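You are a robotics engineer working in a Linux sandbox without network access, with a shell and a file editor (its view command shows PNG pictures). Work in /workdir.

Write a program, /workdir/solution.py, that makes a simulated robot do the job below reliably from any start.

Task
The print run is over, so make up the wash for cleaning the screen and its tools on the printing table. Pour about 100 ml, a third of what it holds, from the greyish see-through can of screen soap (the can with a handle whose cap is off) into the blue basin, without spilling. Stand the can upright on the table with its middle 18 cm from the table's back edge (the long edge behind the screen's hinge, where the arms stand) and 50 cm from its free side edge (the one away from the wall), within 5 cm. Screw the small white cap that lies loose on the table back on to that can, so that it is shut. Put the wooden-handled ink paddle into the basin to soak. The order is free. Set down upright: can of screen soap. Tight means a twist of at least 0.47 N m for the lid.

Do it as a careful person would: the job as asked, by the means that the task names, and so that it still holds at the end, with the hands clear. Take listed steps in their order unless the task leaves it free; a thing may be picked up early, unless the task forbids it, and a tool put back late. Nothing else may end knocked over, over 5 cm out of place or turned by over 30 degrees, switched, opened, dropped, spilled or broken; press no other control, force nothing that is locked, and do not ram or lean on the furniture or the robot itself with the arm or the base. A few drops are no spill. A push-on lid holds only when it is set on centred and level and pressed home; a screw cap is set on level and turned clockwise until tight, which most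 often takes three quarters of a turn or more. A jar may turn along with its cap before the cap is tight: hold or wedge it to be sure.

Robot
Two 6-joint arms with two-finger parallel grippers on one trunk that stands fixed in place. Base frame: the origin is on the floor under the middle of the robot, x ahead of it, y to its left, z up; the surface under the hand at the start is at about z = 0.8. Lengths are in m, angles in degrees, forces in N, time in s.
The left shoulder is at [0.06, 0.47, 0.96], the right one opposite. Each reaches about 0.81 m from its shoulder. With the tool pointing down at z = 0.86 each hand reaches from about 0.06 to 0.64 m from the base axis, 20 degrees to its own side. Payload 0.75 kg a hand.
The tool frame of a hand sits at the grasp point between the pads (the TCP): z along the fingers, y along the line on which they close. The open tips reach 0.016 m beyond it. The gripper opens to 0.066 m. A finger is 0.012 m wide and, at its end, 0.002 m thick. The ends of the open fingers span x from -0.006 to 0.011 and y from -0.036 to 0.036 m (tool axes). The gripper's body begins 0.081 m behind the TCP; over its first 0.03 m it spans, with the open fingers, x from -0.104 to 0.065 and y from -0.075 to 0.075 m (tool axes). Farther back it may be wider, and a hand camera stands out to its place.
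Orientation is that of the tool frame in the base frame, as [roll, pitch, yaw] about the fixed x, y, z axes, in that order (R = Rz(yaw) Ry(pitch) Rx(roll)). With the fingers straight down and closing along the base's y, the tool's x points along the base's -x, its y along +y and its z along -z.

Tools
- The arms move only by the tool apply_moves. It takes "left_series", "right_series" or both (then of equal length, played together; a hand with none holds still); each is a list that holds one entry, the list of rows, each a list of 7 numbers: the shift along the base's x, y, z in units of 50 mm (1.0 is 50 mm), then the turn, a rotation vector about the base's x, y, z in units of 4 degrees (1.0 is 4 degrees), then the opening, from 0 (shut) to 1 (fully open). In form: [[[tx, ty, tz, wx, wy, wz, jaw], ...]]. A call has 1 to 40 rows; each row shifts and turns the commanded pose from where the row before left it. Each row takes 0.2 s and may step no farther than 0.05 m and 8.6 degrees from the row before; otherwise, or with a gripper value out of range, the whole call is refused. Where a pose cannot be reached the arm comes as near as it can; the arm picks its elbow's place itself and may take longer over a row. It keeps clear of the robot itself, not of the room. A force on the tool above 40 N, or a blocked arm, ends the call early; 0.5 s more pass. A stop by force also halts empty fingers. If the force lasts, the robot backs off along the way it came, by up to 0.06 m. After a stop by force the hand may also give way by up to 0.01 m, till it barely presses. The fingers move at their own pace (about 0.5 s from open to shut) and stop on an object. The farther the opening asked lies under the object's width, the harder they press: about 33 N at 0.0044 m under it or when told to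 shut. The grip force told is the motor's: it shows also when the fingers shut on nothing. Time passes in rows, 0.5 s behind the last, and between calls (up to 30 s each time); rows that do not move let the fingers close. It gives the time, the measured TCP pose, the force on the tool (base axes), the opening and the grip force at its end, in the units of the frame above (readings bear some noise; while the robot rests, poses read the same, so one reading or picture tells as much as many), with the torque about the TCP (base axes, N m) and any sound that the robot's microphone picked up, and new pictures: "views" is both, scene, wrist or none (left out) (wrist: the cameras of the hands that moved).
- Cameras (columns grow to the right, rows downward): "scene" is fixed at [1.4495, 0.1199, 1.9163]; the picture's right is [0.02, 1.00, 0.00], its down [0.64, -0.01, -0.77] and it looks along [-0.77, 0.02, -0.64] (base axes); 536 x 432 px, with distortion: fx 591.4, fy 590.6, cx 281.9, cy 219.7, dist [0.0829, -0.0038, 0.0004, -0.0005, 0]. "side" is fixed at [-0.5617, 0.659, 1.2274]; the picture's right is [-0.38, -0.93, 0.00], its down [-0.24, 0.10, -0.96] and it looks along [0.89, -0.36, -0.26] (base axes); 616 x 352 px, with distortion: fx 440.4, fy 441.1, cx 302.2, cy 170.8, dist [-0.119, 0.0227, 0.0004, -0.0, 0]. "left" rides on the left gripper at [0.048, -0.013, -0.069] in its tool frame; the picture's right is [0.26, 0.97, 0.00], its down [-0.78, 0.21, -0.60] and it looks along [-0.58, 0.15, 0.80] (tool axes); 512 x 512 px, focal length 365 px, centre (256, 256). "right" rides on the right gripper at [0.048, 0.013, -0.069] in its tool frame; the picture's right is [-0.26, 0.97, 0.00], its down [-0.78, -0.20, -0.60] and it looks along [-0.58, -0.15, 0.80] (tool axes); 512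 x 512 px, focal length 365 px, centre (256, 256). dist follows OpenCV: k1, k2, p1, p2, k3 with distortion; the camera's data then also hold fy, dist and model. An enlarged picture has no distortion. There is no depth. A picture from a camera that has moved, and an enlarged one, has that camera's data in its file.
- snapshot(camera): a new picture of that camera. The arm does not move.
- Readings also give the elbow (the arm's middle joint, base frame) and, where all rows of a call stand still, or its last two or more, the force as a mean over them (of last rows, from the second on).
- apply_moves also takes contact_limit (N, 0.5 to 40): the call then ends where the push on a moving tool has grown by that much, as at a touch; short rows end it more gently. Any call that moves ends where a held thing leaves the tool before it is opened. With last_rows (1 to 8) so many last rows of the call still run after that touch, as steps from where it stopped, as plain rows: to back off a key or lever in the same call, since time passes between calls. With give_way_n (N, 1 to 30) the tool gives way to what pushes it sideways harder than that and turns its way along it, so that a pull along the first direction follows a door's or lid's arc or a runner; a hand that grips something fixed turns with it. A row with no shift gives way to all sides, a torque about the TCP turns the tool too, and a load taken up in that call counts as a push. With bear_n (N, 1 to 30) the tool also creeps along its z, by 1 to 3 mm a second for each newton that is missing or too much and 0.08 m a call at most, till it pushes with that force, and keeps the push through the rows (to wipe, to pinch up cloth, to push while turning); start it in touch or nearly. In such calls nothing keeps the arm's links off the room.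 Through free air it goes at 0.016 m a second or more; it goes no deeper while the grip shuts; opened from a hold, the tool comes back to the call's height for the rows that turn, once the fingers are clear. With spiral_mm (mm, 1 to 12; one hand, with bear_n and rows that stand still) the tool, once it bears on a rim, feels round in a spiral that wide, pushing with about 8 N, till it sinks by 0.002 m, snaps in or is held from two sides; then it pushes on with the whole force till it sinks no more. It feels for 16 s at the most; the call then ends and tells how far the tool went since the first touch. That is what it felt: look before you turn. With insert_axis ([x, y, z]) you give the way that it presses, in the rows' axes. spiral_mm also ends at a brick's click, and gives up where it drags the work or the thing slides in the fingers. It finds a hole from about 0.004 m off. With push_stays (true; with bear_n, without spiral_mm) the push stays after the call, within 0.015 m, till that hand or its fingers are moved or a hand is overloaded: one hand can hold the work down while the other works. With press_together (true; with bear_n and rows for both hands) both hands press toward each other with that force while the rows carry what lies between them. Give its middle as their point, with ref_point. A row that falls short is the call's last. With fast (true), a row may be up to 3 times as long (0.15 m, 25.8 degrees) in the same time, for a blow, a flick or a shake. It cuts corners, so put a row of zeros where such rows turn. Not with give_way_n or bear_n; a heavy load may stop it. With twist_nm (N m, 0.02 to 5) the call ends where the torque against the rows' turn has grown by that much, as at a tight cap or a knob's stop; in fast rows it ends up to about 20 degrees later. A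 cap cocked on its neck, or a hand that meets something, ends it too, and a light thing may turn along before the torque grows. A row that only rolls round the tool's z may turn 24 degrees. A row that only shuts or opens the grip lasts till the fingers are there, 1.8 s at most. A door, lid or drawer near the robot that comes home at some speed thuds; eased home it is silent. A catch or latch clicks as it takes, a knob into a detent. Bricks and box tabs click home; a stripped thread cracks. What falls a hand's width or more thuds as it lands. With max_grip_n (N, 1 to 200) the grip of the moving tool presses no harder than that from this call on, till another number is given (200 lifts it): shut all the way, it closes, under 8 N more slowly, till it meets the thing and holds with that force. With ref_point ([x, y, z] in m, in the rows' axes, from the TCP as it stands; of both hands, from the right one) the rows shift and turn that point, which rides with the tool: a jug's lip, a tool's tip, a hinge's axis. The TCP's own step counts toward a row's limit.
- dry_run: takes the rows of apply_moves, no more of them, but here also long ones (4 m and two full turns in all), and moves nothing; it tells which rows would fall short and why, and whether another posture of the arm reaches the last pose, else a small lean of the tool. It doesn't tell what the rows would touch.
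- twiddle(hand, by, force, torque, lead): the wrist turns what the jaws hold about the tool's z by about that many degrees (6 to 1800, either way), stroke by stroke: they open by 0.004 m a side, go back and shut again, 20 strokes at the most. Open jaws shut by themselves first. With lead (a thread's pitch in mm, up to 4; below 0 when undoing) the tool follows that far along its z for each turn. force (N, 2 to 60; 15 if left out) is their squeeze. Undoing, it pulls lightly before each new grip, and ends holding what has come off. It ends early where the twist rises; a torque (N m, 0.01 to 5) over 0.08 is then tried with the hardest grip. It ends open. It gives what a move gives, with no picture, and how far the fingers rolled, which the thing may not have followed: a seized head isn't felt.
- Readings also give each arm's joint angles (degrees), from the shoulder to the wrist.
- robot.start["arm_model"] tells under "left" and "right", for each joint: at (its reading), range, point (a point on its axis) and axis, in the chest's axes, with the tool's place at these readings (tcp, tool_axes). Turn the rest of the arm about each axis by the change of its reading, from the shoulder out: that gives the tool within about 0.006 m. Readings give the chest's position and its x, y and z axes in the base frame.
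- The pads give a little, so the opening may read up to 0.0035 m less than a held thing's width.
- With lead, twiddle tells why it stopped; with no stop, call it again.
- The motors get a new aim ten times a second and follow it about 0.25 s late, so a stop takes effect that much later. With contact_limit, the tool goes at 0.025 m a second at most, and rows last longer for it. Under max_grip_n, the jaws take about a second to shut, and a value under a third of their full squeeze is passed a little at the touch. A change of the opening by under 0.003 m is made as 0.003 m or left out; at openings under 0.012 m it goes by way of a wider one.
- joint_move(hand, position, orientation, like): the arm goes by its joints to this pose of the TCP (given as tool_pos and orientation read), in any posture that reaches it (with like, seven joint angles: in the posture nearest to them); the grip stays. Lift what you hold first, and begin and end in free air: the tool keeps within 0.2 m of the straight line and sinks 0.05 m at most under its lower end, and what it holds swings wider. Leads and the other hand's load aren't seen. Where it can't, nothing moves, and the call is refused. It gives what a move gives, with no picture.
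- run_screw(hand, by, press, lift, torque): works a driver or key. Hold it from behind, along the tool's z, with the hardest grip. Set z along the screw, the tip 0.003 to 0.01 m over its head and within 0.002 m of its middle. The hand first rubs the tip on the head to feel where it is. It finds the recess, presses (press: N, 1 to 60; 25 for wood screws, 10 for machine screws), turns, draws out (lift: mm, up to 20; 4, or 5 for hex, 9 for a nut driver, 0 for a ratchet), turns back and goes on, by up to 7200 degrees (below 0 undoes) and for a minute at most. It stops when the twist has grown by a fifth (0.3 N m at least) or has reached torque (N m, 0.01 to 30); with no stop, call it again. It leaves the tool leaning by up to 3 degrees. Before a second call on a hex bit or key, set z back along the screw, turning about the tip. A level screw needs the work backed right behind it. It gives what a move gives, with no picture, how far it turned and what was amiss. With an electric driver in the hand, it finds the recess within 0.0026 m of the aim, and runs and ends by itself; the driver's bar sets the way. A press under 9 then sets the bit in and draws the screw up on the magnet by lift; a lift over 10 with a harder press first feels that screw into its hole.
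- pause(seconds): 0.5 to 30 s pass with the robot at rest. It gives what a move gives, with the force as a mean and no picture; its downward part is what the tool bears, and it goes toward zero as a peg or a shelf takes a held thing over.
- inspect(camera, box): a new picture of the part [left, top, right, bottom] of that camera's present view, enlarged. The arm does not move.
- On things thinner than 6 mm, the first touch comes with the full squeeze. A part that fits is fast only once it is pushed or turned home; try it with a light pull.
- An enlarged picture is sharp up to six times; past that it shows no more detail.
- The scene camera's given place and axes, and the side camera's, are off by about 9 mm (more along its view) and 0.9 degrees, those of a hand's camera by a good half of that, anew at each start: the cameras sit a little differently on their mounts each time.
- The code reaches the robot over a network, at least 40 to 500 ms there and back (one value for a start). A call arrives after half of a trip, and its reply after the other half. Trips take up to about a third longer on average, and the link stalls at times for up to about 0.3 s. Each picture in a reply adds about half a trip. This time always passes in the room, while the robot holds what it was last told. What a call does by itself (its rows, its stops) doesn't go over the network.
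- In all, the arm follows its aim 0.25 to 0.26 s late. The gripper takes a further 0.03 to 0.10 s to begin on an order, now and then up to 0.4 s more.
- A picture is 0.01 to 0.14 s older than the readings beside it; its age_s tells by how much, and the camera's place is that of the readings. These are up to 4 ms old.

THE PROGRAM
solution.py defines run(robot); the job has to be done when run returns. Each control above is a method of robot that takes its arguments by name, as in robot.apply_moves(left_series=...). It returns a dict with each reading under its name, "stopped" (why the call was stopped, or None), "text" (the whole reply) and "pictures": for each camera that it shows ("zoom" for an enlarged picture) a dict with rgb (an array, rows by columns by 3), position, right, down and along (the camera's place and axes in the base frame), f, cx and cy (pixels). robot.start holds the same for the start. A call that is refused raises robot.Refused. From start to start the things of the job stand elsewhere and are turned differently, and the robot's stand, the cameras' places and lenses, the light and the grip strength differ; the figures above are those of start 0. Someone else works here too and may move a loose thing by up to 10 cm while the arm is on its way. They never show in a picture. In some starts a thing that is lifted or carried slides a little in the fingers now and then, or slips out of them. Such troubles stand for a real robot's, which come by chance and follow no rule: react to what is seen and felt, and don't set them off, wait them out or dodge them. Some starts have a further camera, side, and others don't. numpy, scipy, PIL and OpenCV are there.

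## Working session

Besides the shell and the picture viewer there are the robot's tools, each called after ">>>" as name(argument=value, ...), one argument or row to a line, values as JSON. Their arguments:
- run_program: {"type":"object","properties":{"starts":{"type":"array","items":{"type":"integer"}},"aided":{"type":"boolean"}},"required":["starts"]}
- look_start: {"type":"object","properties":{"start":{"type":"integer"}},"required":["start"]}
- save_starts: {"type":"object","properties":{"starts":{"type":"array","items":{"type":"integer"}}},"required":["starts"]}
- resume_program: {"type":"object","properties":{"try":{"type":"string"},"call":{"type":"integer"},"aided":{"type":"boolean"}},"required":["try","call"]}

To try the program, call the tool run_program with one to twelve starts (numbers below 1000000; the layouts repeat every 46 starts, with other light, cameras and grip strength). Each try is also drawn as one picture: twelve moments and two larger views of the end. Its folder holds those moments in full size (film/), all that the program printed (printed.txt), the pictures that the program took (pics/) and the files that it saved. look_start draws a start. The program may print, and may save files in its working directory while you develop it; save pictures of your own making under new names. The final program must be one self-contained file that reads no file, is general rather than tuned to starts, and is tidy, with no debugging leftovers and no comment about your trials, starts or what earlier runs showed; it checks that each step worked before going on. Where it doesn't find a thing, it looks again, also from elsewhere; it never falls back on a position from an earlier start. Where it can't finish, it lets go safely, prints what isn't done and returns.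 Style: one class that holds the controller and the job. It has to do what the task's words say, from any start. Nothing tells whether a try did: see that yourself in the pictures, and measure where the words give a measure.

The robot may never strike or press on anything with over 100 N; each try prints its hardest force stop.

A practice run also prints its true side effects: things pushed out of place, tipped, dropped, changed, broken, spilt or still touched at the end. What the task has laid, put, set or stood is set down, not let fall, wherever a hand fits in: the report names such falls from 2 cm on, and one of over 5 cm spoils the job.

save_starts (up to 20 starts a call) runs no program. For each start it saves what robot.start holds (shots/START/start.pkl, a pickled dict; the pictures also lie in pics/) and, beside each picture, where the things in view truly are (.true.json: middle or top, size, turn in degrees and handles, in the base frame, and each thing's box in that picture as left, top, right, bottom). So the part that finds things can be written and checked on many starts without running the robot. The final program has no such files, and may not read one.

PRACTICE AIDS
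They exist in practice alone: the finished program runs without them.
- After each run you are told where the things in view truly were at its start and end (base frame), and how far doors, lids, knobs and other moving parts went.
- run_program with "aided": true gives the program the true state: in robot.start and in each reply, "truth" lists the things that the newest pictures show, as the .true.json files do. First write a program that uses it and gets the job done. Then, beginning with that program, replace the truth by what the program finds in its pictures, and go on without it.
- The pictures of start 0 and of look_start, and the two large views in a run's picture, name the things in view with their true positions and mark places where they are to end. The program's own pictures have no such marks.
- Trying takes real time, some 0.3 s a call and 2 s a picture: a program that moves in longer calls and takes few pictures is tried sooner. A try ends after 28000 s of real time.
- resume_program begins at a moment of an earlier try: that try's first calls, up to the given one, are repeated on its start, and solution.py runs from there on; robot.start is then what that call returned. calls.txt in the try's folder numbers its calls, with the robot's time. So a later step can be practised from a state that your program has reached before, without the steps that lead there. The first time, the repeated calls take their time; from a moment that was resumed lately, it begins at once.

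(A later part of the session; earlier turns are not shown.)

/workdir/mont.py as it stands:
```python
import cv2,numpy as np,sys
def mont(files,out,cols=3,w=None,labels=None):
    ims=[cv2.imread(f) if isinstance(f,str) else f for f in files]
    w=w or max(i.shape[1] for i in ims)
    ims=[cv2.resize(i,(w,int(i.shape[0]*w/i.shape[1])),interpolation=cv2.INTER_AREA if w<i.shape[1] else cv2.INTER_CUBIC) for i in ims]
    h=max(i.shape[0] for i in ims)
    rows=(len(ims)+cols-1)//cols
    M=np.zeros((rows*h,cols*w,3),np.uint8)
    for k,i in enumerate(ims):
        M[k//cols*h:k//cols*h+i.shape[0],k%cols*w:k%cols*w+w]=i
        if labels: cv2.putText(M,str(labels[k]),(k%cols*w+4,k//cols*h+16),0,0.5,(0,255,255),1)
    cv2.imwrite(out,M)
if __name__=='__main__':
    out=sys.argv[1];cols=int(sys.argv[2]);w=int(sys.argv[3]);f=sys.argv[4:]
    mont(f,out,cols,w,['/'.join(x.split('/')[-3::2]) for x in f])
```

View /workdir/v/a.png

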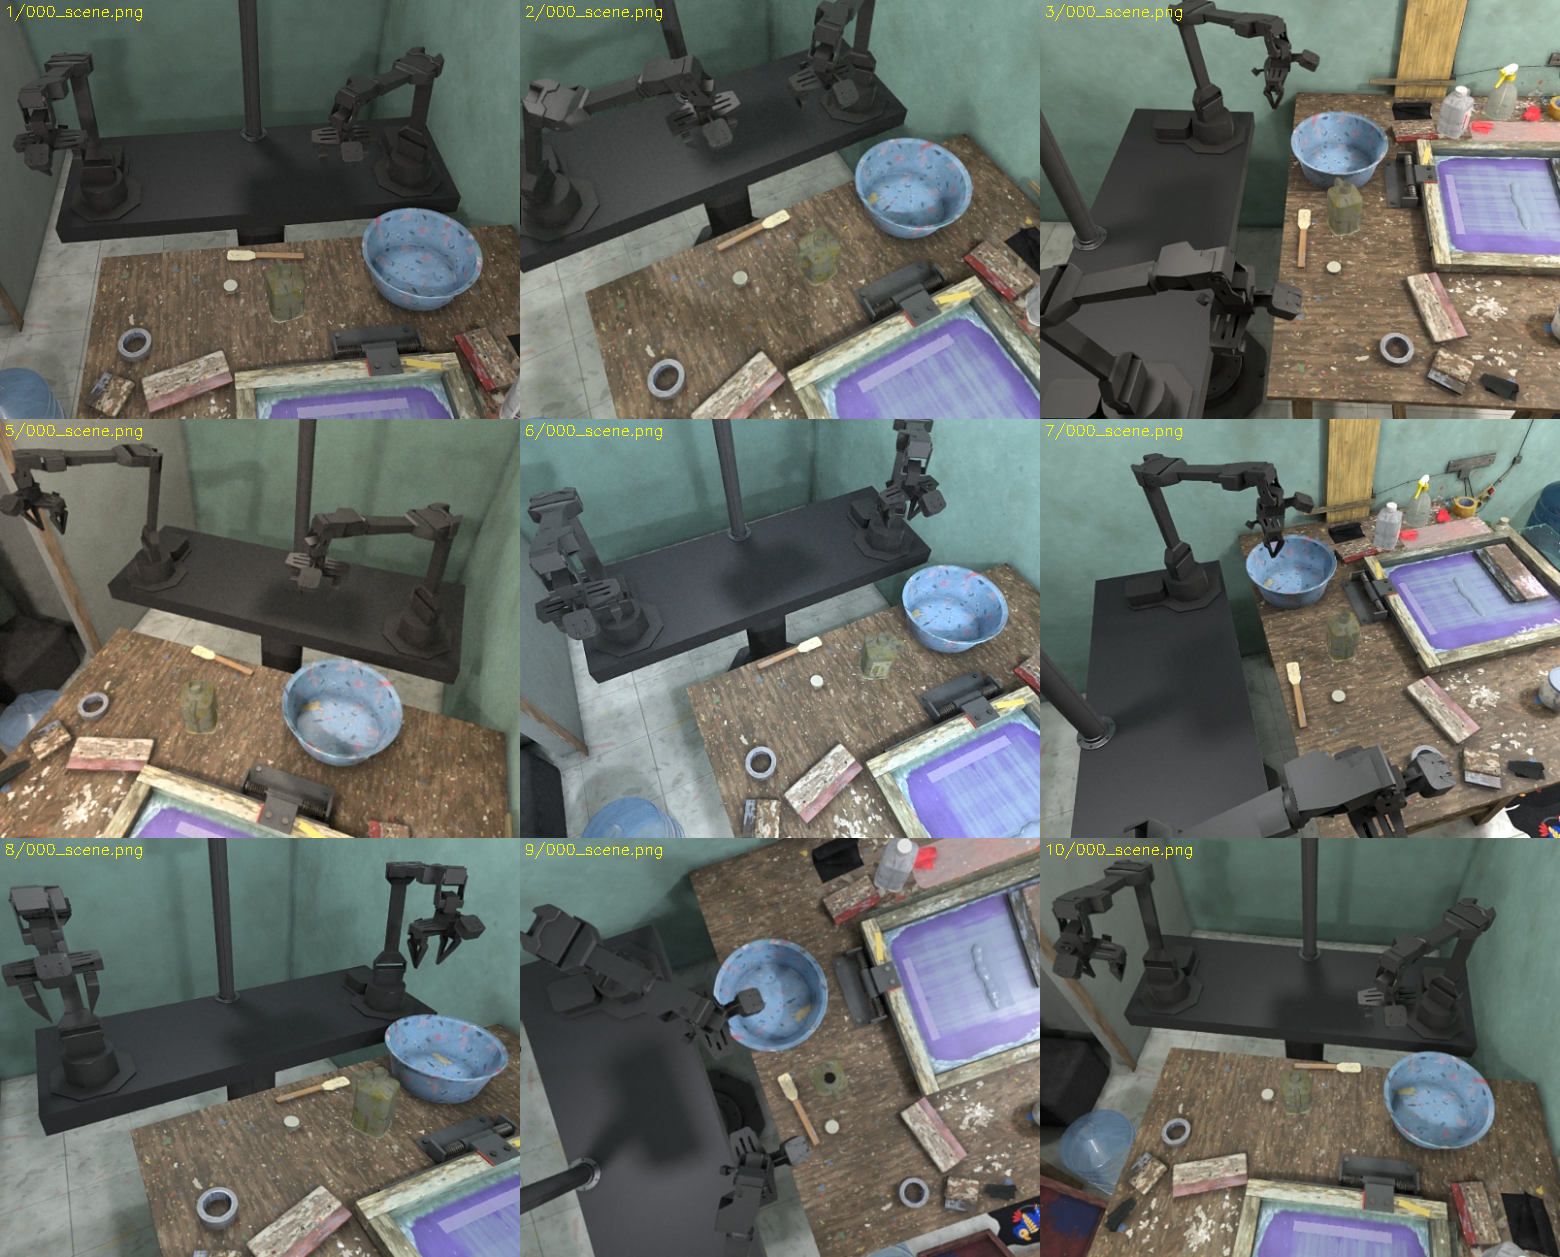

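View /workdir/v/b.png

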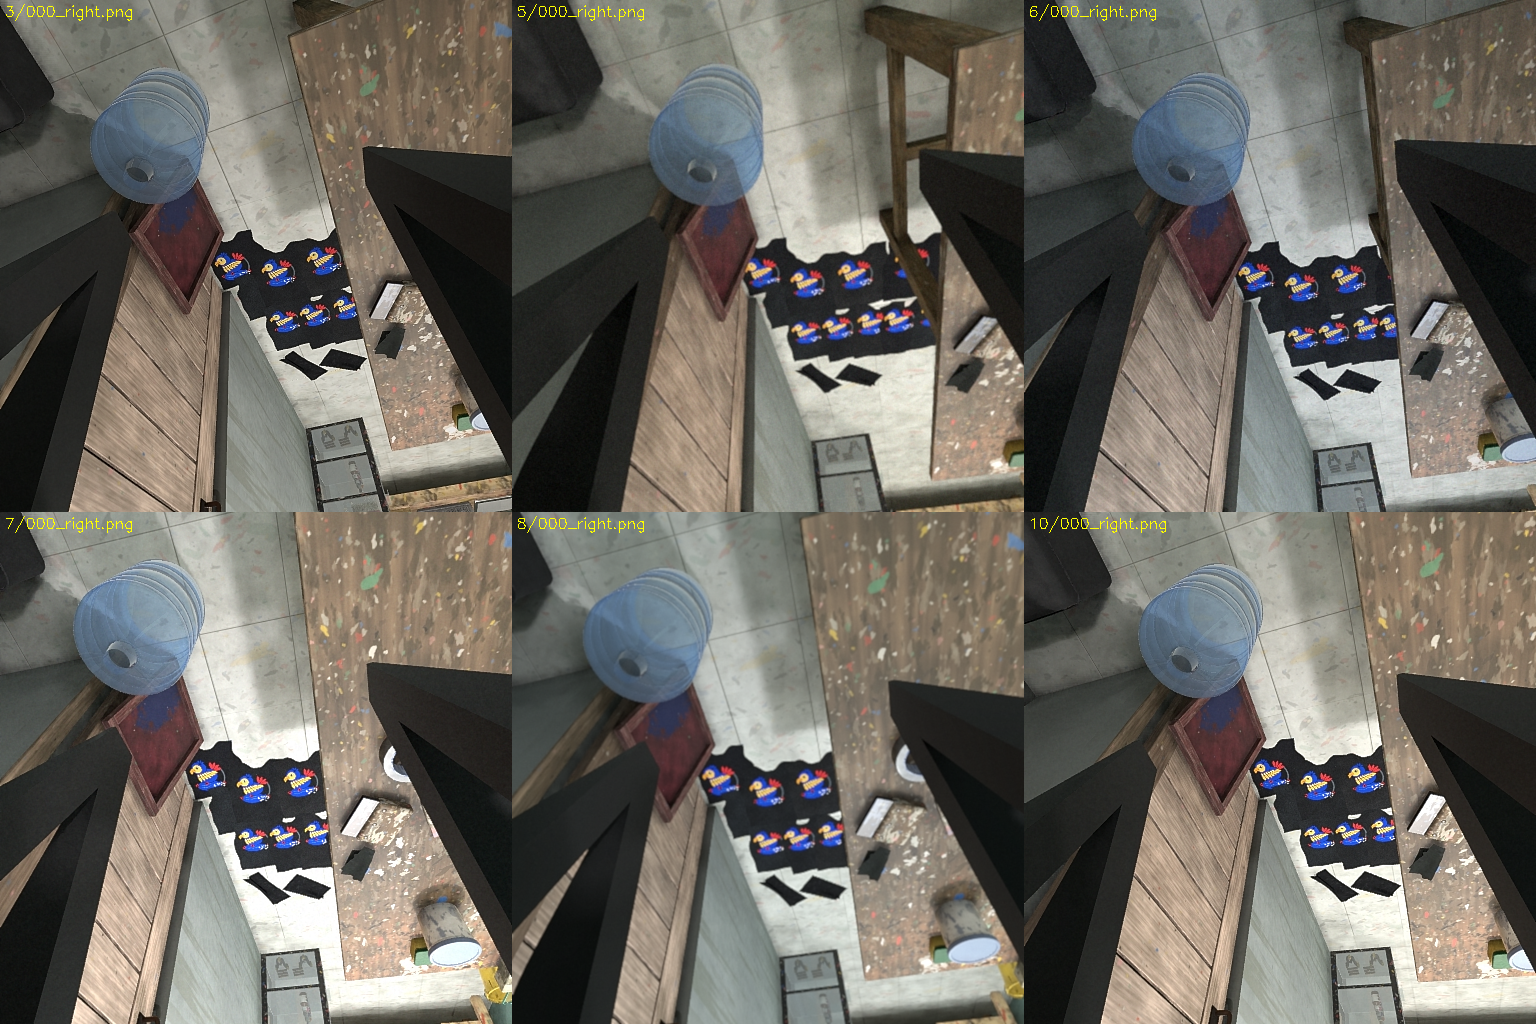

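```bash
cd /workdir; cat > lib.py <<'E'
import numpy as np, cv2, pickle, json
from scipy.spatial.transform import Rotation as Rot
def rpy(o): return Rot.from_euler('xyz',o,degrees=True).as_matrix()
def proj(c,P):
    P=np.atleast_2d(P)-np.array(c['position'])
    z=P@np.array(c['along']); x=P@np.array(c['right'])/z; y=P@np.array(c['down'])/z
    if 'dist' in c:
        k1,k2,p1,p2,k3=c['dist']; r=x*x+y*y; g=1+k1*r+k2*r*r+k3*r**3
        x,y=x*g+2*p1*x*y+p2*(r+2*x*x), y*g+p1*(r+2*y*y)+2*p2*x*y
    return np.c_[c['cx']+c['f']*x, c['cy']+c.get('fy',c['f'])*y]
E
cat > solution.py <<'E'
import numpy as np, cv2, pickle, json
from scipy.spatial.transform import Rotation as Rot
def rpy(o): return Rot.from_euler('xyz',o,degrees=True).as_matrix()
def run(robot):
    st=robot.start
    T={t['name']:t for t in st['truth']}
    print(st['truth'])
    import json
    c=T['can of screen soap']
    def proj(c,P):
        P=np.atleast_2d(P)-np.array(c['position'])
        z=P@np.array(c['along']); x=P@np.array(c['right'])/z; y=P@np.array(c['down'])/z
        return np.c_[c['cx']+c['f']*x, c['cy']+c.get('fy',c['f'])*y][0]
    for cam in ('scene','side'):
        if cam not in st['pictures']: continue
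        u,v=proj(st['pictures'][cam],np.array(c['centre']))
        r=robot.inspect(camera=cam,box=[int(u-48),int(v-48),int(u+48),int(v+48)])
        print(r['text'], {k:(v if k!='rgb' else v.shape) for k,v in r['pictures']['zoom'].items()})
E
```

```text
(no output)
```

>>> run_program(
  starts=[0,3,9,8],
  aided=true,
)

```text
start 0: the program ran to its end; ended at 1 s after 2 calls; force stops 0; side effects: none; picture: runs/004_start0/film.png
truly, at the start (base frame, m): can of screen soap middle [0.466, 0.038, 0.881], turned 152.0 degrees; blue basin middle [0.418, 0.407, 0.856], turned -77.0 degrees; back strip of the printing table top [0.395, 0.18, 0.8], turned 90.0 degrees; ink paddle middle [0.322, 0.0, 0.806], turned -101.0 degrees; lid middle [0.42, -0.06, 0.808], turned 90.0 degrees
truly, at the end (base frame, m): can of screen soap middle [0.466, 0.038, 0.881], turned 152.0 degrees; blue basin middle [0.418, 0.407, 0.856], turned -77.0 degrees; back strip of the printing table top [0.395, 0.18, 0.8], turned 90.0 degrees; ink paddle middle [0.322, 0.0, 0.806], turned -101.0 degrees; lid middle [0.42, -0.06, 0.808], turned 90.0 degrees
[{'name': 'can of screen soap', 'centre': [0.466, 0.038, 0.881], 'size': [0.115, 0.086, 0.163], 'yaw': 152.0, 'tilt': 0, 'foot_top_z': [0.8, 0.963]}, {'name': 'blue basin', 'centre': [0.418, 0.407, 0.856], 'size': [0.304, 0.296, 0.113], 'yaw': -77.0, 'tilt': 0, 'foot_top_z': [0.8, 0.913]}, {'name': 'back strip of the printing table', 'top': [0.395, 0.18, 0.8], 'size': [1.1, 0.25], 'yaw': 90.0}, {'name': 'ink paddle', 'centre': [0.322, 0.0, 0.806], 'size': [0.22, 0.036, 0.012], 'yaw': -101.0, 'tilt': 0, 'foot_top_z': [0.8, 0.812]}, {'name': 'lid', 'centre': [0.42, -0.06, 0.808], 'size': [0.038, 0.038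, 0.016], 'yaw': 90.0, 'tilt': 0, 'foot_top_z': [0.8, 0.816]}]
4.53 times; it has an f, cx and cy of its own {'position': array([1.4495, 0.1199, 1.9163]), 'right': array([0.0215, 0.9998, 0.    ]), 'down': array([ 0.6386, -0.0137, -0.7694]), 'along': array([-0.7692,  0.0165, -0.6388]), 'f': 2681.0, 'cx': 466.3, 'cy': -101.2, 'age_s': 0.014, 'rgb': (434, 536, 3)}
3.65 times; it has an f, cx and cy of its own {'position': array([-0.5617,  0.659 ,  1.2274]), 'right': array([-0.3758, -0.9267,  0.    ]), 'down': array([-0.2444,  0.0991, -0.9646]), 'along': array([ 0.8939, -0.3625, -0.2637]), 'f': 1605.9, 'cx': 62.1, 'cy': 149.9, 'age_s': 0.036, 'rgb': (353, 616, 3)}

start 3: the program ran to its end; ended at 0 s after 2 calls; force stops 0; side effects: none; picture: runs/004_start3/film.png
truly, at the start (base frame, m): can of screen soap middle [0.491, 0.124, 0.881], turned 111.0 degrees; blue basin middle [0.48, 0.36, 0.856], turned 90.0 degrees; back strip of the printing table top [0.445, 0.18, 0.8], turned 90.0 degrees; ink paddle middle [0.38, 0.05, 0.806], turned 90.0 degrees
truly, at the end (base frame, m): can of screen soap middle [0.491, 0.124, 0.881], turned 111.0 degrees; blue basin middle [0.48, 0.36, 0.856], turned 90.0 degrees; back strip of the printing table top [0.445, 0.18, 0.8], turned 90.0 degrees; ink paddle middle [0.38, 0.05, 0.806], turned 90.0 degrees
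[{'name': 'can of screen soap', 'centre': [0.491, 0.124, 0.881], 'size': [0.115, 0.086, 0.163], 'yaw': 111.0, 'tilt': 0, 'foot_top_z': [0.8, 0.963]}, {'name': 'blue basin', 'centre': [0.48, 0.36, 0.856], 'size': [0.304, 0.296, 0.113], 'yaw': 90.0, 'tilt': 0, 'foot_top_z': [0.8, 0.913]}, {'name': 'back strip of the printing table', 'top': [0.445, 0.18, 0.8], 'size': [1.1, 0.25], 'yaw': 90.0}, {'name': 'ink paddle', 'centre': [0.38, 0.05, 0.806], 'size': [0.22, 0.036, 0.012], 'yaw': 90.0, 'tilt': 0, 'foot_top_z': [0.8, 0.812]}]
4.52 times; it has an f, cx and cy of its own {'position': array([ 0.4482, -0.939 ,  1.9862]), 'right': array([0.9991, 0.0433, 0.    ]), 'down': array([ 0.0316, -0.7289, -0.6838]), 'along': array([-0.0296,  0.6832, -0.7296]), 'f': 2454.5, 'cx': 127.5, 'cy': 247.2, 'age_s': 0.094, 'rgb': (434, 536, 3)}
3.61 times; it has an f, cx and cy of its own {'position': array([ 0.9133, -0.7941,  1.2641]), 'right': array([0.7702, 0.6379, 0.    ]), 'down': array([ 0.2196, -0.2652, -0.9388]), 'along': array([-0.5989,  0.7231, -0.3443]), 'f': 1330.8, 'cx': -25.4, 'cy': 146.2, 'age_s': 0.09, 'rgb': (353, 616, 3)}

start 9: the program ran to its end; ended at 0 s after 1 calls; force stops 0; side effects: none; picture: runs/004_start9/film.png
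truly, at the start (base frame, m): can of screen soap middle [0.501, 0.01, 0.881], turned -85.0 degrees; blue basin middle [0.429, 0.285, 0.856], turned 179.0 degrees; back strip of the printing table top [0.445, 0.13, 0.8], turned 90.0 degrees; ink paddle middle [0.4, -0.034, 0.806], turned 98.0 degrees; lid middle [0.47, -0.11, 0.808], turned 90.0 degrees
truly, at the end (base frame, m): can of screen soap middle [0.501, 0.01, 0.881], turned -85.0 degrees; blue basin middle [0.429, 0.285, 0.856], turned 179.0 degrees; back strip of the printing table top [0.445, 0.13, 0.8], turned 90.0 degrees; ink paddle middle [0.4, -0.034, 0.806], turned 98.0 degrees; lid middle [0.47, -0.11, 0.808], turned 90.0 degrees
[{'name': 'can of screen soap', 'centre': [0.501, 0.01, 0.881], 'size': [0.115, 0.086, 0.163], 'yaw': -85.0, 'tilt': 0, 'foot_top_z': [0.8, 0.963]}, {'name': 'blue basin', 'centre': [0.429, 0.285, 0.856], 'size': [0.304, 0.296, 0.113], 'yaw': 179.0, 'tilt': 0, 'foot_top_z': [0.8, 0.913]}, {'name': 'back strip of the printing table', 'top': [0.445, 0.13, 0.8], 'size': [1.1, 0.25], 'yaw': 90.0}, {'name': 'ink paddle', 'centre': [0.4, -0.034, 0.806], 'size': [0.22, 0.036, 0.012], 'yaw': 98.0, 'tilt': 0, 'foot_top_z': [0.8, 0.812]}, {'name': 'lid', 'centre': [0.47, -0.11, 0.808], 'size': [0.038, 0.038, 0.016], 'yaw': 90.0, 'tilt': 0, 'foot_top_z': [0.8, 0.816]}]
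4.52 times; it has an f, cx and cy of its own {'position': array([0.423 , 0.0362, 2.09  ]), 'right': array([ 0.9448, -0.3276,  0.    ]), 'down': array([-0.327 , -0.943 , -0.0617]), 'along': array([ 0.0202,  0.0583, -0.9981]), 'f': 2086.7, 'cx': 127.4, 'cy': 93.5, 'age_s': 0.037, 'rgb': (434, 536, 3)}

start 8: the program ran to its end; ended at 2 s after 2 calls; force stops 0; side effects: none; picture: runs/004_start8/film.png
truly, at the start (base frame, m): can of screen soap middle [0.48, 0.116, 0.881], turned -149.0 degrees; blue basin middle [0.411, 0.394, 0.856], turned -15.0 degrees; back strip of the printing table top [0.395, 0.18, 0.8], turned 90.0 degrees; ink paddle middle [0.33, 0.05, 0.806], turned 90.0 degrees
truly, at the end (base frame, m): can of screen soap middle [0.48, 0.116, 0.881], turned -149.0 degrees; blue basin middle [0.411, 0.394, 0.856], turned -15.0 degrees; back strip of the printing table top [0.395, 0.18, 0.8], turned 90.0 degrees; ink paddle middle [0.33, 0.05, 0.806], turned 90.0 degrees
[{'name': 'can of screen soap', 'centre': [0.48, 0.116, 0.881], 'size': [0.115, 0.086, 0.163], 'yaw': -149.0, 'tilt': 0, 'foot_top_z': [0.8, 0.963]}, {'name': 'blue basin', 'centre': [0.411, 0.394, 0.856], 'size': [0.304, 0.296, 0.113], 'yaw': -15.0, 'tilt': 0, 'foot_top_z': [0.8, 0.913]}, {'name': 'back strip of the printing table', 'top': [0.395, 0.18, 0.8], 'size': [1.1, 0.25], 'yaw': 90.0}, {'name': 'ink paddle', 'centre': [0.33, 0.05, 0.806], 'size': [0.22, 0.036, 0.012], 'yaw': 90.0, 'tilt': 0, 'foot_top_z': [0.8, 0.812]}]
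4.53 times; it has an f, cx and cy of its own {'position': array([ 1.1059, -0.4205,  1.5781]), 'right': array([0.4216, 0.9068, 0.    ]), 'down': array([ 0.5352, -0.2489, -0.8072]), 'along': array([-0.732 ,  0.3404, -0.5902]), 'f': 2038.7, 'cx': -160.3, 'cy': 39.4, 'age_s': 0.116, 'rgb': (434, 536, 3)}
3.65 times; it has an f, cx and cy of its own {'position': array([ 1.68  , -0.2845,  1.3642]), 'right': array([0.2348, 0.9721, 0.    ]), 'down': array([ 0.2607, -0.063 , -0.9634]), 'along': array([-0.9364,  0.2262, -0.2682]), 'f': 1607.3, 'cx': 179.6, 'cy': 24.8, 'age_s': 0.128, 'rgb': (353, 616, 3)}
```

```bash
cd /workdir; ls runs/004_start0 runs/004_start0/*/; python3 mont.py v/a.png 3 536 runs/004_start{0,3,9,8}/pics/*zoom*.png
```

```text
runs/004_start0:
calls.txt
film
film.png
pics
printed.txt
solution.py

runs/004_start0/film/:
00_0s.png
01_0s.png
02_0s.png
03_0s.png
04_0s.png
05_0s.png
06_1s.png
07_1s.png
08_1s.png
09_1s.png
10_1s.png
11_1s.png

runs/004_start0/pics/:
000_left.json
000_left.png
000_right.json
000_right.png
000_scene.json
000_scene.png
000_side.json
000_side.png
001_zoom.json
001_zoom.png
002_zoom.json
002_zoom.png
```

View /workdir/v/a.png

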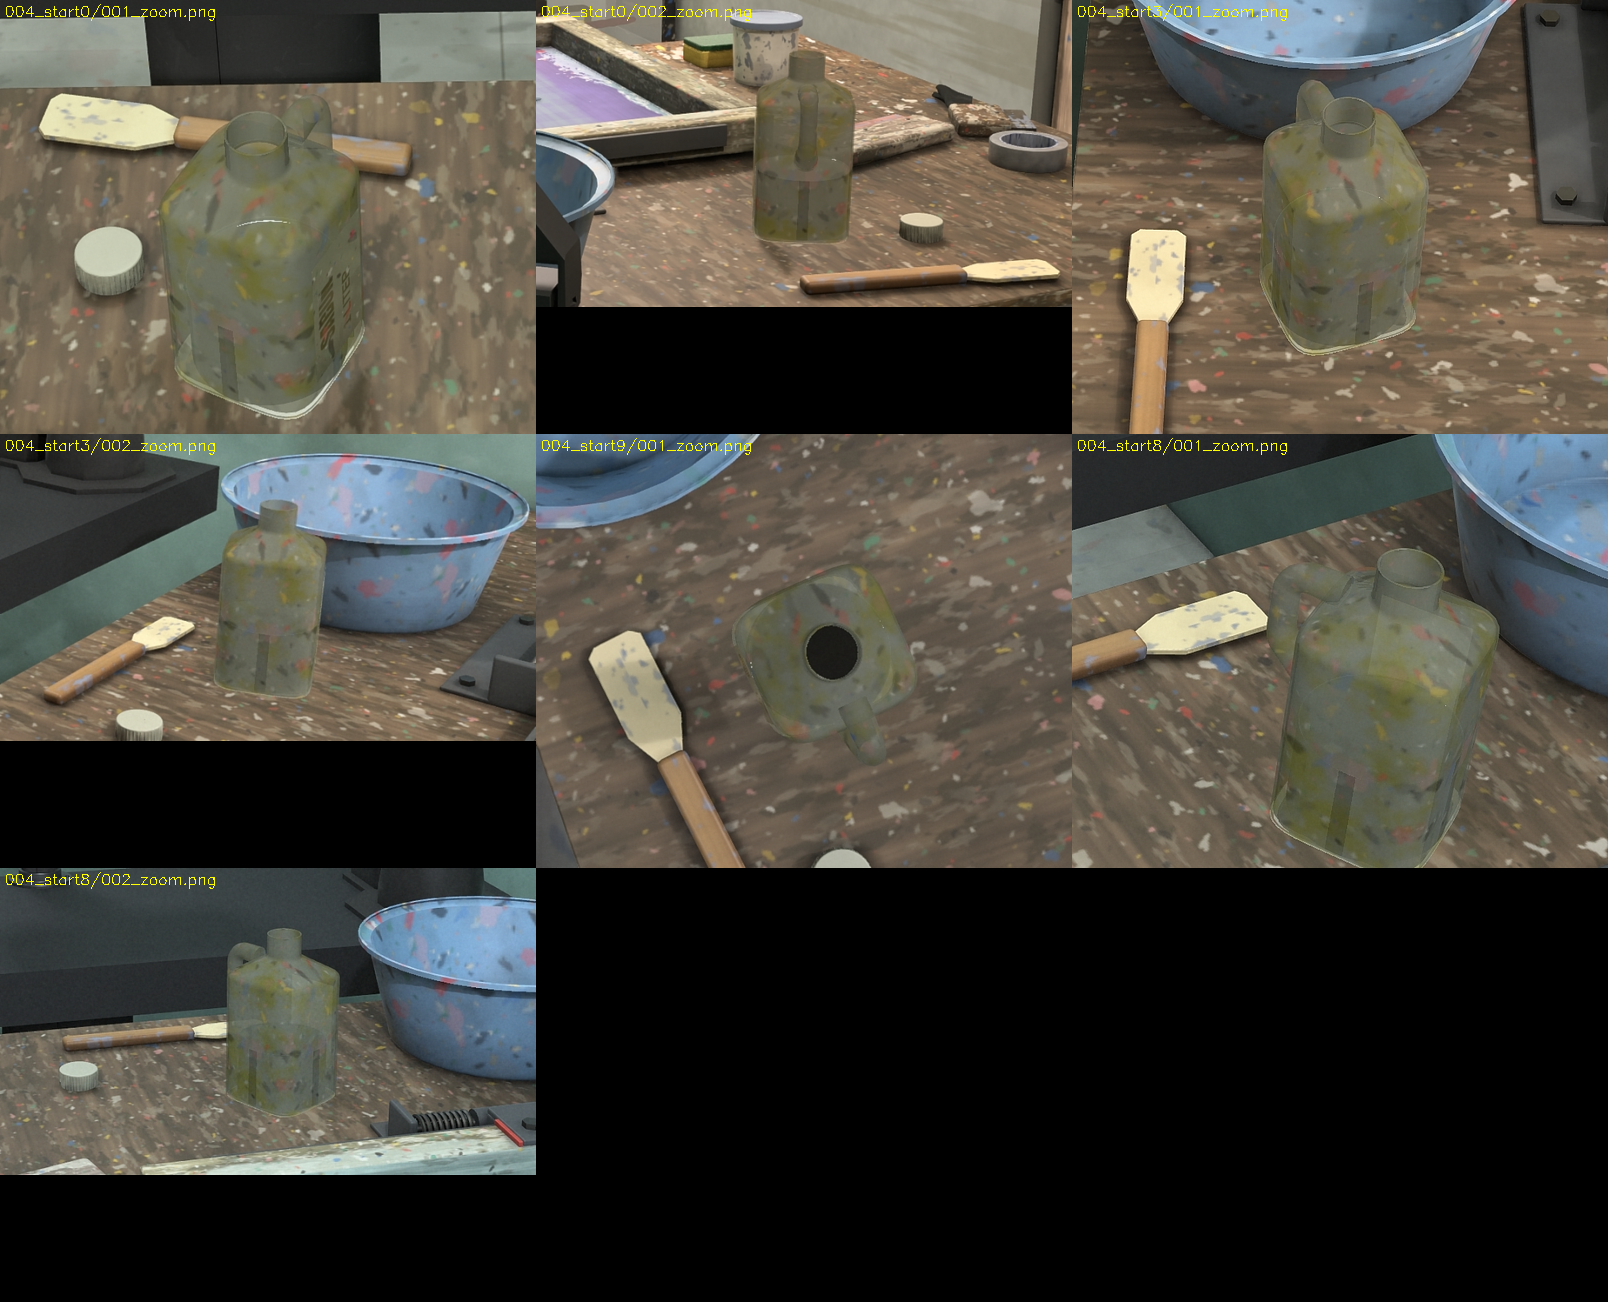

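```bash
cd /workdir; cat > base.py <<'E'
import numpy as np, cv2, pickle, json, time
from scipy.spatial.transform import Rotation as Rot
def rpy(o): return Rot.from_euler('xyz',o,degrees=True).as_matrix()
def rv(v): return Rot.from_rotvec(np.radians(v)).as_matrix()
def lv(R): return np.degrees(Rot.from_matrix(R).as_rotvec())
def tool(az,pitch,roll=0):
    "az: heading of lean; pitch 0 = down, 90 = level; camera on the low/back side when roll=0"
    return rv([0,0,az])@rv([0,-pitch,0])@np.diag([-1.,1,-1])@rv([0,0,roll])
np.set_printoptions(precision=4,suppress=True,linewidth=160)
class B:
    def __init__(s,robot):
        s.r=robot; s.last=robot.start; s.log=[]
        s.cmd={h:list(s.pose(h)) for h in('left','right')}
        s.jaw={h:min(1,s.last[h+'_gripper_width']/0.066) for h in('left','right')}
    def pose(s,h): return np.array(s.last[h+'_tool_pos']),rpy(s.last[h+'_orientation'])
    def keep(s,r,tag=''):
        if 'left_tool_pos' in r or 'right_tool_pos' in r: s.last={**s.last,**r}
        s.log.append((tag,r)); return r
    def save(s): pickle.dump((s.r.start,s.log),open('log.pkl','wb'))
    def rows(s,h,p,R,jaw,v=0.03,w=7):
        p0,R0=s.cmd[h]; d=np.array(p)-p0; a=lv(R@R0.T)
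        n=int(max(1,np.ceil(np.linalg.norm(d)/v),np.ceil(np.linalg.norm(a)/w)))
        return [[*(d/n/0.05),*(a/n/4),jaw] for _ in range(n)]
    def go(s,h,p=None,R=None,jaw=None,v=0.03,w=7,hold=0,tag='',**k):
        p=s.cmd[h][0] if p is None else np.array(p,float); R=s.cmd[h][1] if R is None else R
        jaw=s.jaw[h] if jaw is None else jaw
        rows=s.rows(h,p,R,jaw,v,w)+[[0]*6+[jaw]]*hold
        rows=[[float(x) for x in r] for r in rows]
        views=k.pop('views',None)
        for i in range(0,len(rows),40):
            kk=dict(k)
            if views and i+40>=len(rows): kk['views']=views
            r=s.keep(s.r.apply_moves(**{h+'_series':[rows[i:i+40]]},**kk),tag)
            if r['stopped']: print('STOP',tag,r['stopped']); s.cmd[h]=list(s.pose(h)); s.jaw[h]=jaw; return r
        s.cmd[h]=[p,R]; s.jaw[h]=jaw
        return r
    def err(s,h,tag=''):
        p,R=s.pose(h); L=s.last
        print(tag,h,'t',L['time_s'],'p',p,'e_mm',np.round((p-s.cmd[h][0])*1e3,1),'e_deg',np.round(lv(R@s.cmd[h][1].T),1),'F',L[h+'_ft_force'],'T',L[h+'_ft_torque'],'w',L[h+'_gripper_width'],L[h+'_finger_force'],'q',L[h+'_joint angles'])
    def truth(s,name,r=None):
        for t in (r or s.last).get('truth',[]):
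            if t['name'].startswith(name): return t
E
cat > e1.py <<'E'
def run(robot):
    b=B(robot)
    for i in range(2):
        r=b.go('right',hold=1); b.err('right','zero')
    print(r['text']); print(r.keys())
    print(robot.dry_run(right_series=[[[8,0,0,0,0,0,1]]])['text'])
    b.go('right',[0.30,-0.25,1.1],tool(0,0)); b.err('right','a')
    b.go('right',hold=3); b.err('right','a2')
    c=b.truth('can',robot.start); y=np.radians(c['yaw']); n=np.array(c['centre'][:2])-0.0145*np.array([np.cos(y),np.sin(y)])
    for az,pitch,dist,z in((50,0,0.10,1.08),(50,30,0.16,0.98),(50,55,0.15,0.91),(20,55,0.15,0.91)):
        u=np.array([np.cos(np.radians(az)),np.sin(np.radians(az))])
        b.go('right',[*(n-dist*u),z],tool(az,pitch),hold=2,views='wrist'); b.err('right','look')
    b.go('right',[0.30,-0.25,1.1],tool(0,0)); b.err('right','a')
    b.go('left',[0.36,0.14,1.1],tool(-30,0))
    for az,pitch,dist,z in((-35,0,0.12,1.08),(-35,30,0.16,1.0),(-35,55,0.17,0.93)):
        u=np.array([np.cos(np.radians(az)),np.sin(np.radians(az))])
        b.go('left',[*(n-dist*u),z],tool(az,pitch),hold=2,views='wrist'); b.err('left','look')
    b.save()
E
cat base.py e1.py > solution.py
```

```text
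(no output)
```

>>> run_program(
  starts=[0],
  aided=true,
)

```text
start 0: the program ran to its end; ended at 25 s after 14 calls; force stops 0; side effects: none; picture: runs/005_start0/film.png
truly, at the start (base frame, m): can of screen soap middle [0.466, 0.038, 0.881], turned 152.0 degrees; blue basin middle [0.418, 0.407, 0.856], turned -77.0 degrees; back strip of the printing table top [0.395, 0.18, 0.8], turned 90.0 degrees; ink paddle middle [0.322, 0.0, 0.806], turned -101.0 degrees; lid middle [0.42, -0.06, 0.808], turned 90.0 degrees
truly, at the end (base frame, m): can of screen soap middle [0.466, 0.038, 0.881], turned 152.0 degrees; blue basin middle [0.418, 0.407, 0.856], turned -77.0 degrees; back strip of the printing table top [0.395, 0.18, 0.8], turned 90.0 degrees; ink paddle middle [0.322, 0.0, 0.806], turned -101.0 degrees; lid middle [0.42, -0.06, 0.808], turned 90.0 degrees; roll of grey tape middle [0.572, -0.3, 0.812], turned 90.0 degrees
 'left_orientation', 'left_ft_force', 'left_mean force', 'left_ft_torque', 'left_gripper_width', 'left_finger_force', 'left_joint angles', 'left_elbow', 'right_tool_pos', 'right_orientation', 'right_ft_force', 'right_mean force', 'right_ft_torque', 'right_gripper_width', 'right_finger_force', 'right_joint angles', 'right_elbow', "right joints allow a turn about the tool's z of", 'chest position', 'chest axes', 'truth', 'pictures'])
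right hand would fall short: row 1 (row 1: joint 5 at its end (1 is at the shoulder); short by 0.352 m and 0.0 degrees; no clear posture reaches the last pose from here)
a right t 4.8 p [ 0.3027 -0.2482  1.0993] e_mm [ 2.7  1.8 -0.7] e_deg [-0.2  1.  -0.1] F [10.2, 11.4, 8.7] T [-0.38, 0.25, -0.02] w 0.066 0.1 q [42.1, -4.9, 0.0, 88.2, 0.5, 97.6, 42.2]
a2 right t 6.3 p [ 0.3026 -0.2485  1.0992] e_mm [ 2.6  1.5 -0.8] e_deg [-0.1  0.9  0. ] F [10.0, 9.8, 6.2] T [-0.31, 0.23, -0.02] w 0.066 0.1 q [42.1, -5.0, 0.0, 88.3, 0.5, 97.4, 42.1]
look right t 8.9 p [ 0.3942 -0.085   1.0807] e_mm [-20.3 -39.6   0.7] e_deg [-0.4  1.5 -9. ] F [-5.7, -8.0, -1.9] T [0.18, -0.25, -0.05] w 0.066 0.1 q [48.7, 45.1, 0.0, 14.6, 1.1, 121.4, 8.2]
look right t 11.4 p [ 0.3548 -0.1295  0.9777] e_mm [-21.2 -38.1  -2.3] e_deg [ 2.2  5.2 -7.1] F [11.0, 12.3, 1.9] T [-0.37, 0.25, 0.02] w 0.066 0.1 q [48.2, 2.7, 0.0, 107.5, 3.2, 41.4, 4.8]
look right t 12.9 p [ 0.3574 -0.1244  0.9395] e_mm [-25.  -40.7  29.5] e_deg [-1.1 10.5 -4.1] F [4.1, 2.3, 3.1] T [-0.14, 0.25, 0.12] w 0.066 0.2 q [48.0, 2.3, 0.0, 125.3, 29.9, 5.8, -22.9]
look right t 14.1 p [ 0.358  -0.1249  0.9391] e_mm [  20.2 -104.8   29.1] e_deg [ 2.4 10.5 24.4] F [1.5, -0.4, 3.7] T [-0.15, 0.27, 0.06] w 0.066 0.0 q [48.4, 2.3, 0.0, 125.7, 22.4, 4.5, -13.9]
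a right t 17.1 p [ 0.3171 -0.3538  1.1299] e_mm [  17.1 -103.8   29.9] e_deg [23.1  8.4  9.3] F [-11.4, -1.3, -8.7] T [-0.03, -0.29, -0.11] w 0.066 0.0 q [7.9, -11.5, 0.0, 92.8, 24.4, 105.0, 3.5]
look left t 20.6 p [0.38   0.0994 1.0793] e_mm [-0.5 -0.6 -0.7] e_deg [-0.2  0.2  0.4] F [-14.2, 18.3, -13.1] T [-0.36, -0.27, 0.02] w 0.066 0.1 q [49.1, 30.5, 0.0, 41.9, 0.3, 107.5, 14.5]
look left t 22.9 p [0.3472 0.1236 0.9904] e_mm [-0.5  0.6 -9.6] e_deg [ 0.9  1.  -0.2] F [9.1, -12.4, 2.5] T [0.32, 0.31, 0.08] w 0.066 0.0 q [54.4, 2.5, 0.0, 105.2, -12.9, 45.7, 25.9]
look left t 25.2 p [0.3389 0.1283 0.934 ] e_mm [-0.6 -0.4  4. ] e_deg [-0.6  0.2 -0.3] F [1.4, -0.8, 5.8] T [-0.02, 0.38, -0.22] w 0.066 0.0 q [59.4, 2.2, 0.0, 132.1, -109.3, 20.4, 125.3]
```

```bash
cd /workdir; R=runs/005_start0; head -c 2200 $R/printed.txt; ls $R $R/pics | tr '\n' ' '; python3 - <<'E'
import pickle
st,log=pickle.load(open('/workdir/runs/005_start0/log.pkl','rb'))
for i in (4,6):
    print([l for l in log[i][1]['text'].split('\n') if not l.startswith(('left_','right_','chest'))])
E
python3 mont.py v/a.png 4 400 $R/pics/0{0[1-9],1[0-9]}_*.png 2>/dev/null || python3 mont.py v/a.png 4 400 $(ls $R/pics/*.png | grep -v 000_)
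```

```text
zero right t 1.1 p [ 0.2817 -0.0663  1.1195] e_mm [-0.5 -0.6  1.1] e_deg [-0.1 -0.   0. ] F [-9.0, -18.3, -14.9] T [0.31, -0.21, -0.06] w 0.066 0.1 q [61.1, 26.6, 0.0, 40.3, 0.2, 113.9, 61.0]
zero right t 2.2 p [ 0.2818 -0.0663  1.1197] e_mm [-0.4 -0.6  1.3] e_deg [0. 0. 0.] F [-9.1, -15.1, -13.0] T [0.31, -0.23, -0.03] w 0.066 0.1 q [61.1, 26.6, 0.0, 40.3, 0.2, 113.9, 61.0]
time_s: 2.2
left_tool_pos: [0.333, 0.2543, 1.1199]
left_orientation: [179.5, -0.3, 179.9]
left_ft_force: [1.1, 0.5, 0.8]
left_mean force: [1.05, 0.53, 0.5]
left_ft_torque: [-0.01, 0.16, -0.06]
left_gripper_width: 0.066
left_finger_force: 0.1
left_joint angles: [38.4, -0.8, 0.0, 79.4, -0.2, 101.9, 38.2]
left_elbow: [0.1039, 0.435, 1.2612]
right_tool_pos: [0.2818, -0.0663, 1.1197]
right_orientation: [-179.4, -0.5, -179.9]
right_ft_force: [-9.1, -15.1, -13.0]
right_mean force: [-9.04, -16.88, -13.35]
right_ft_torque: [0.31, -0.23, -0.03]
right_gripper_width: 0.066
right_finger_force: 0.1
right_joint angles: [61.1, 26.6, 0.0, 40.3, 0.2, 113.9, 61.0]
right_elbow: [0.151, -0.306, 1.2019]
right joints allow a turn about the tool's z of: [110.0, -230.0]
chest position: [0.0, -0.0002, 0.9601]
chest axes: [[1.0, 0.0, 0.0], [0.0, 1.0, 0.0], [0.0, 0.0, 1.0]]
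dict_keys(['stopped', 'text', 'time_s', 'left_tool_pos', 'left_orientation', 'left_ft_force', 'left_mean force', 'left_ft_torque', 'left_gripper_width', 'left_finger_force', 'left_joint angles', 'left_elbow', 'right_tool_pos', 'right_orientation', 'right_ft_force', 'right_mean force', 'right_ft_torque', 'right_gripper_width', 'right_finger_force', 'right_joint angles', 'right_elbow', "right joints allow a turn about the tool's z of", 'chest position', 'chest axes', 'truth', 'pictures'])
right hand would fall short: row 1 (row 1: joint 5 at its end (1 is at the shoulder); short by 0.352 m and 0.0 degrees; no clear posture reaches the last pose from here)
a right t 4.8 p [ 0.3027 -0.2482  1.0993] e_mm [ 2.7  1.8 -0.7] e_deg [-0.2  1.  -0.1] F [10.2, 11.4, 8.7] T [-0.38, 0.25, -0.02] w 0.066 0.1 q [42.1, -4.9, 0.0, 88.2, 0.5, 97.6, 42.2]
a2 right t 6.3 p [ 0.3026 -0.2485  1.0992] e_mm [ 2.6  1.5 -0.8] e_deg [-0.1  0.9  0. ] F [10.0, 9.8, 6.2] T [-0.31,runs/005_start0: calls.txt film film.png log.pkl pics printed.txt solution.py  runs/005_start0/pics: 000_left.json 000_left.png 000_right.json 000_right.png 000_scene.json 000_scene.png 000_side.json 000_side.png 007_right.json 007_right.png 008_right.json 008_right.png 010_right.json 010_right.png 011_right.json 011_right.png 015_left.json 015_left.png 016_left.json 016_left.png 018_left.json 018_left.png ['time_s: 8.9', 'right hand out of reach, approached as far as the arm can: row 7 (row 7: the arm is stretched; short by 0.013 m and 3.0 degrees)', "right joints allow a turn about the tool's z of: [160.0, -180.0]"]
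['time_s: 12.9', "right hand out of reach, approached as far as the arm can: row 3 (row 3: the arm can't take that pose from this posture; short by 0.003 m and 1.0 degrees)", "right joints allow a turn about the tool's z of: [210.0, -160.0]"]
```

View /workdir/v/a.png

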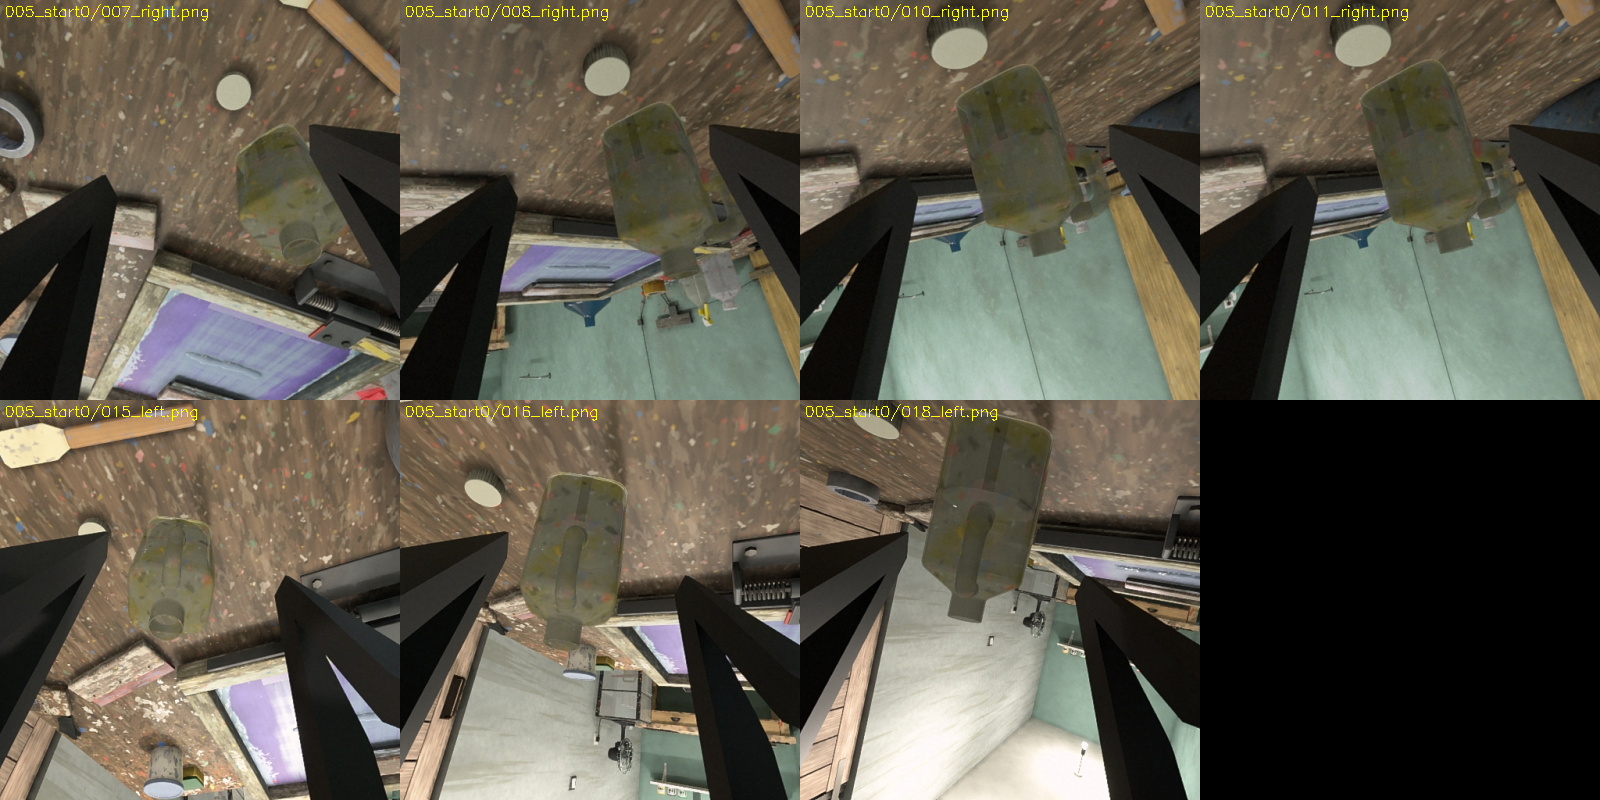

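```bash
cd /workdir; cat >> lib.py <<'E'
import glob
def truth(s):
    t={}
    for fn in glob.glob(f'shots/{s}/pics/*.true.json'):
        t.update({x['name'].split()[-1]:x for x in json.load(open(fn))['things']})
    return t
def start(s): return pickle.load(open(f'shots/{s}/start.pkl','rb'))
def ortho(c,x0,x1,y0,y1,res,z=0.8):
    X,Y=np.meshgrid(np.arange(x0,x1-1e-9,res),np.arange(y0,y1-1e-9,res),indexing='ij')
    P=np.c_[X.ravel(),Y.ravel(),np.full(X.size,z)]
    uv=proj(c,P).astype(np.float32).reshape(*X.shape,2)
    h,w=c['rgb'].shape[:2]
    ok=(uv[...,0]>0)&(uv[...,0]<w-1)&(uv[...,1]>0)&(uv[...,1]<h-1)&(((P-c['position'])@c['along']).reshape(X.shape)>0.02)
    return cv2.remap(c['rgb'],uv[...,0],uv[...,1],cv2.INTER_LINEAR),ok
E
cat > o1.py <<'E'
from lib import *
ims=[]
for s in range(52):
    t=truth(s);k=t['table']['top'];xb=k[0]-0.12;yf=k[1]-0.6
    im,ok=ortho(start(s)['pictures']['scene'],xb-0.1,xb+0.6,yf-0.1,yf+1.3,0.002)
    im=im.astype(np.float32);im[~ok]=np.nan;ims.append(im)
M=np.nan_to_num(np.nanmedian(ims,0)).astype(np.uint8)[...,::-1]
M=cv2.resize(M,None,fx=2,fy=2)
for i in range(0,1400,100): cv2.line(M,(i,0),(i,700),(255,255,255),1);cv2.putText(M,'%.1f'%(i/1000-0.1),(i+2,12),0,0.4,(0,255,255))
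for i in range(0,700,100): cv2.line(M,(0,i),(1400,i),(255,255,255),1);cv2.putText(M,'%.1f'%(i/1000-0.1),(2,i+24),0,0.4,(0,255,255))
for s in range(46):
    t=truth(s);k=t['table']['top'];xb=k[0]-0.12;yf=k[1]-0.6
    for n,col in(('soap',(0,255,0)),('basin',(255,0,0)),('paddle',(0,0,255))):
        c=t[n]['centre'];cv2.circle(M,(int((c[1]-yf+.1)*1000),int((c[0]-xb+.1)*1000)),3,col,-1)
cv2.imwrite('v/a.png',M)
E
python3 o1.py 2>&1 | tail -1
```

```text
(no output)
```

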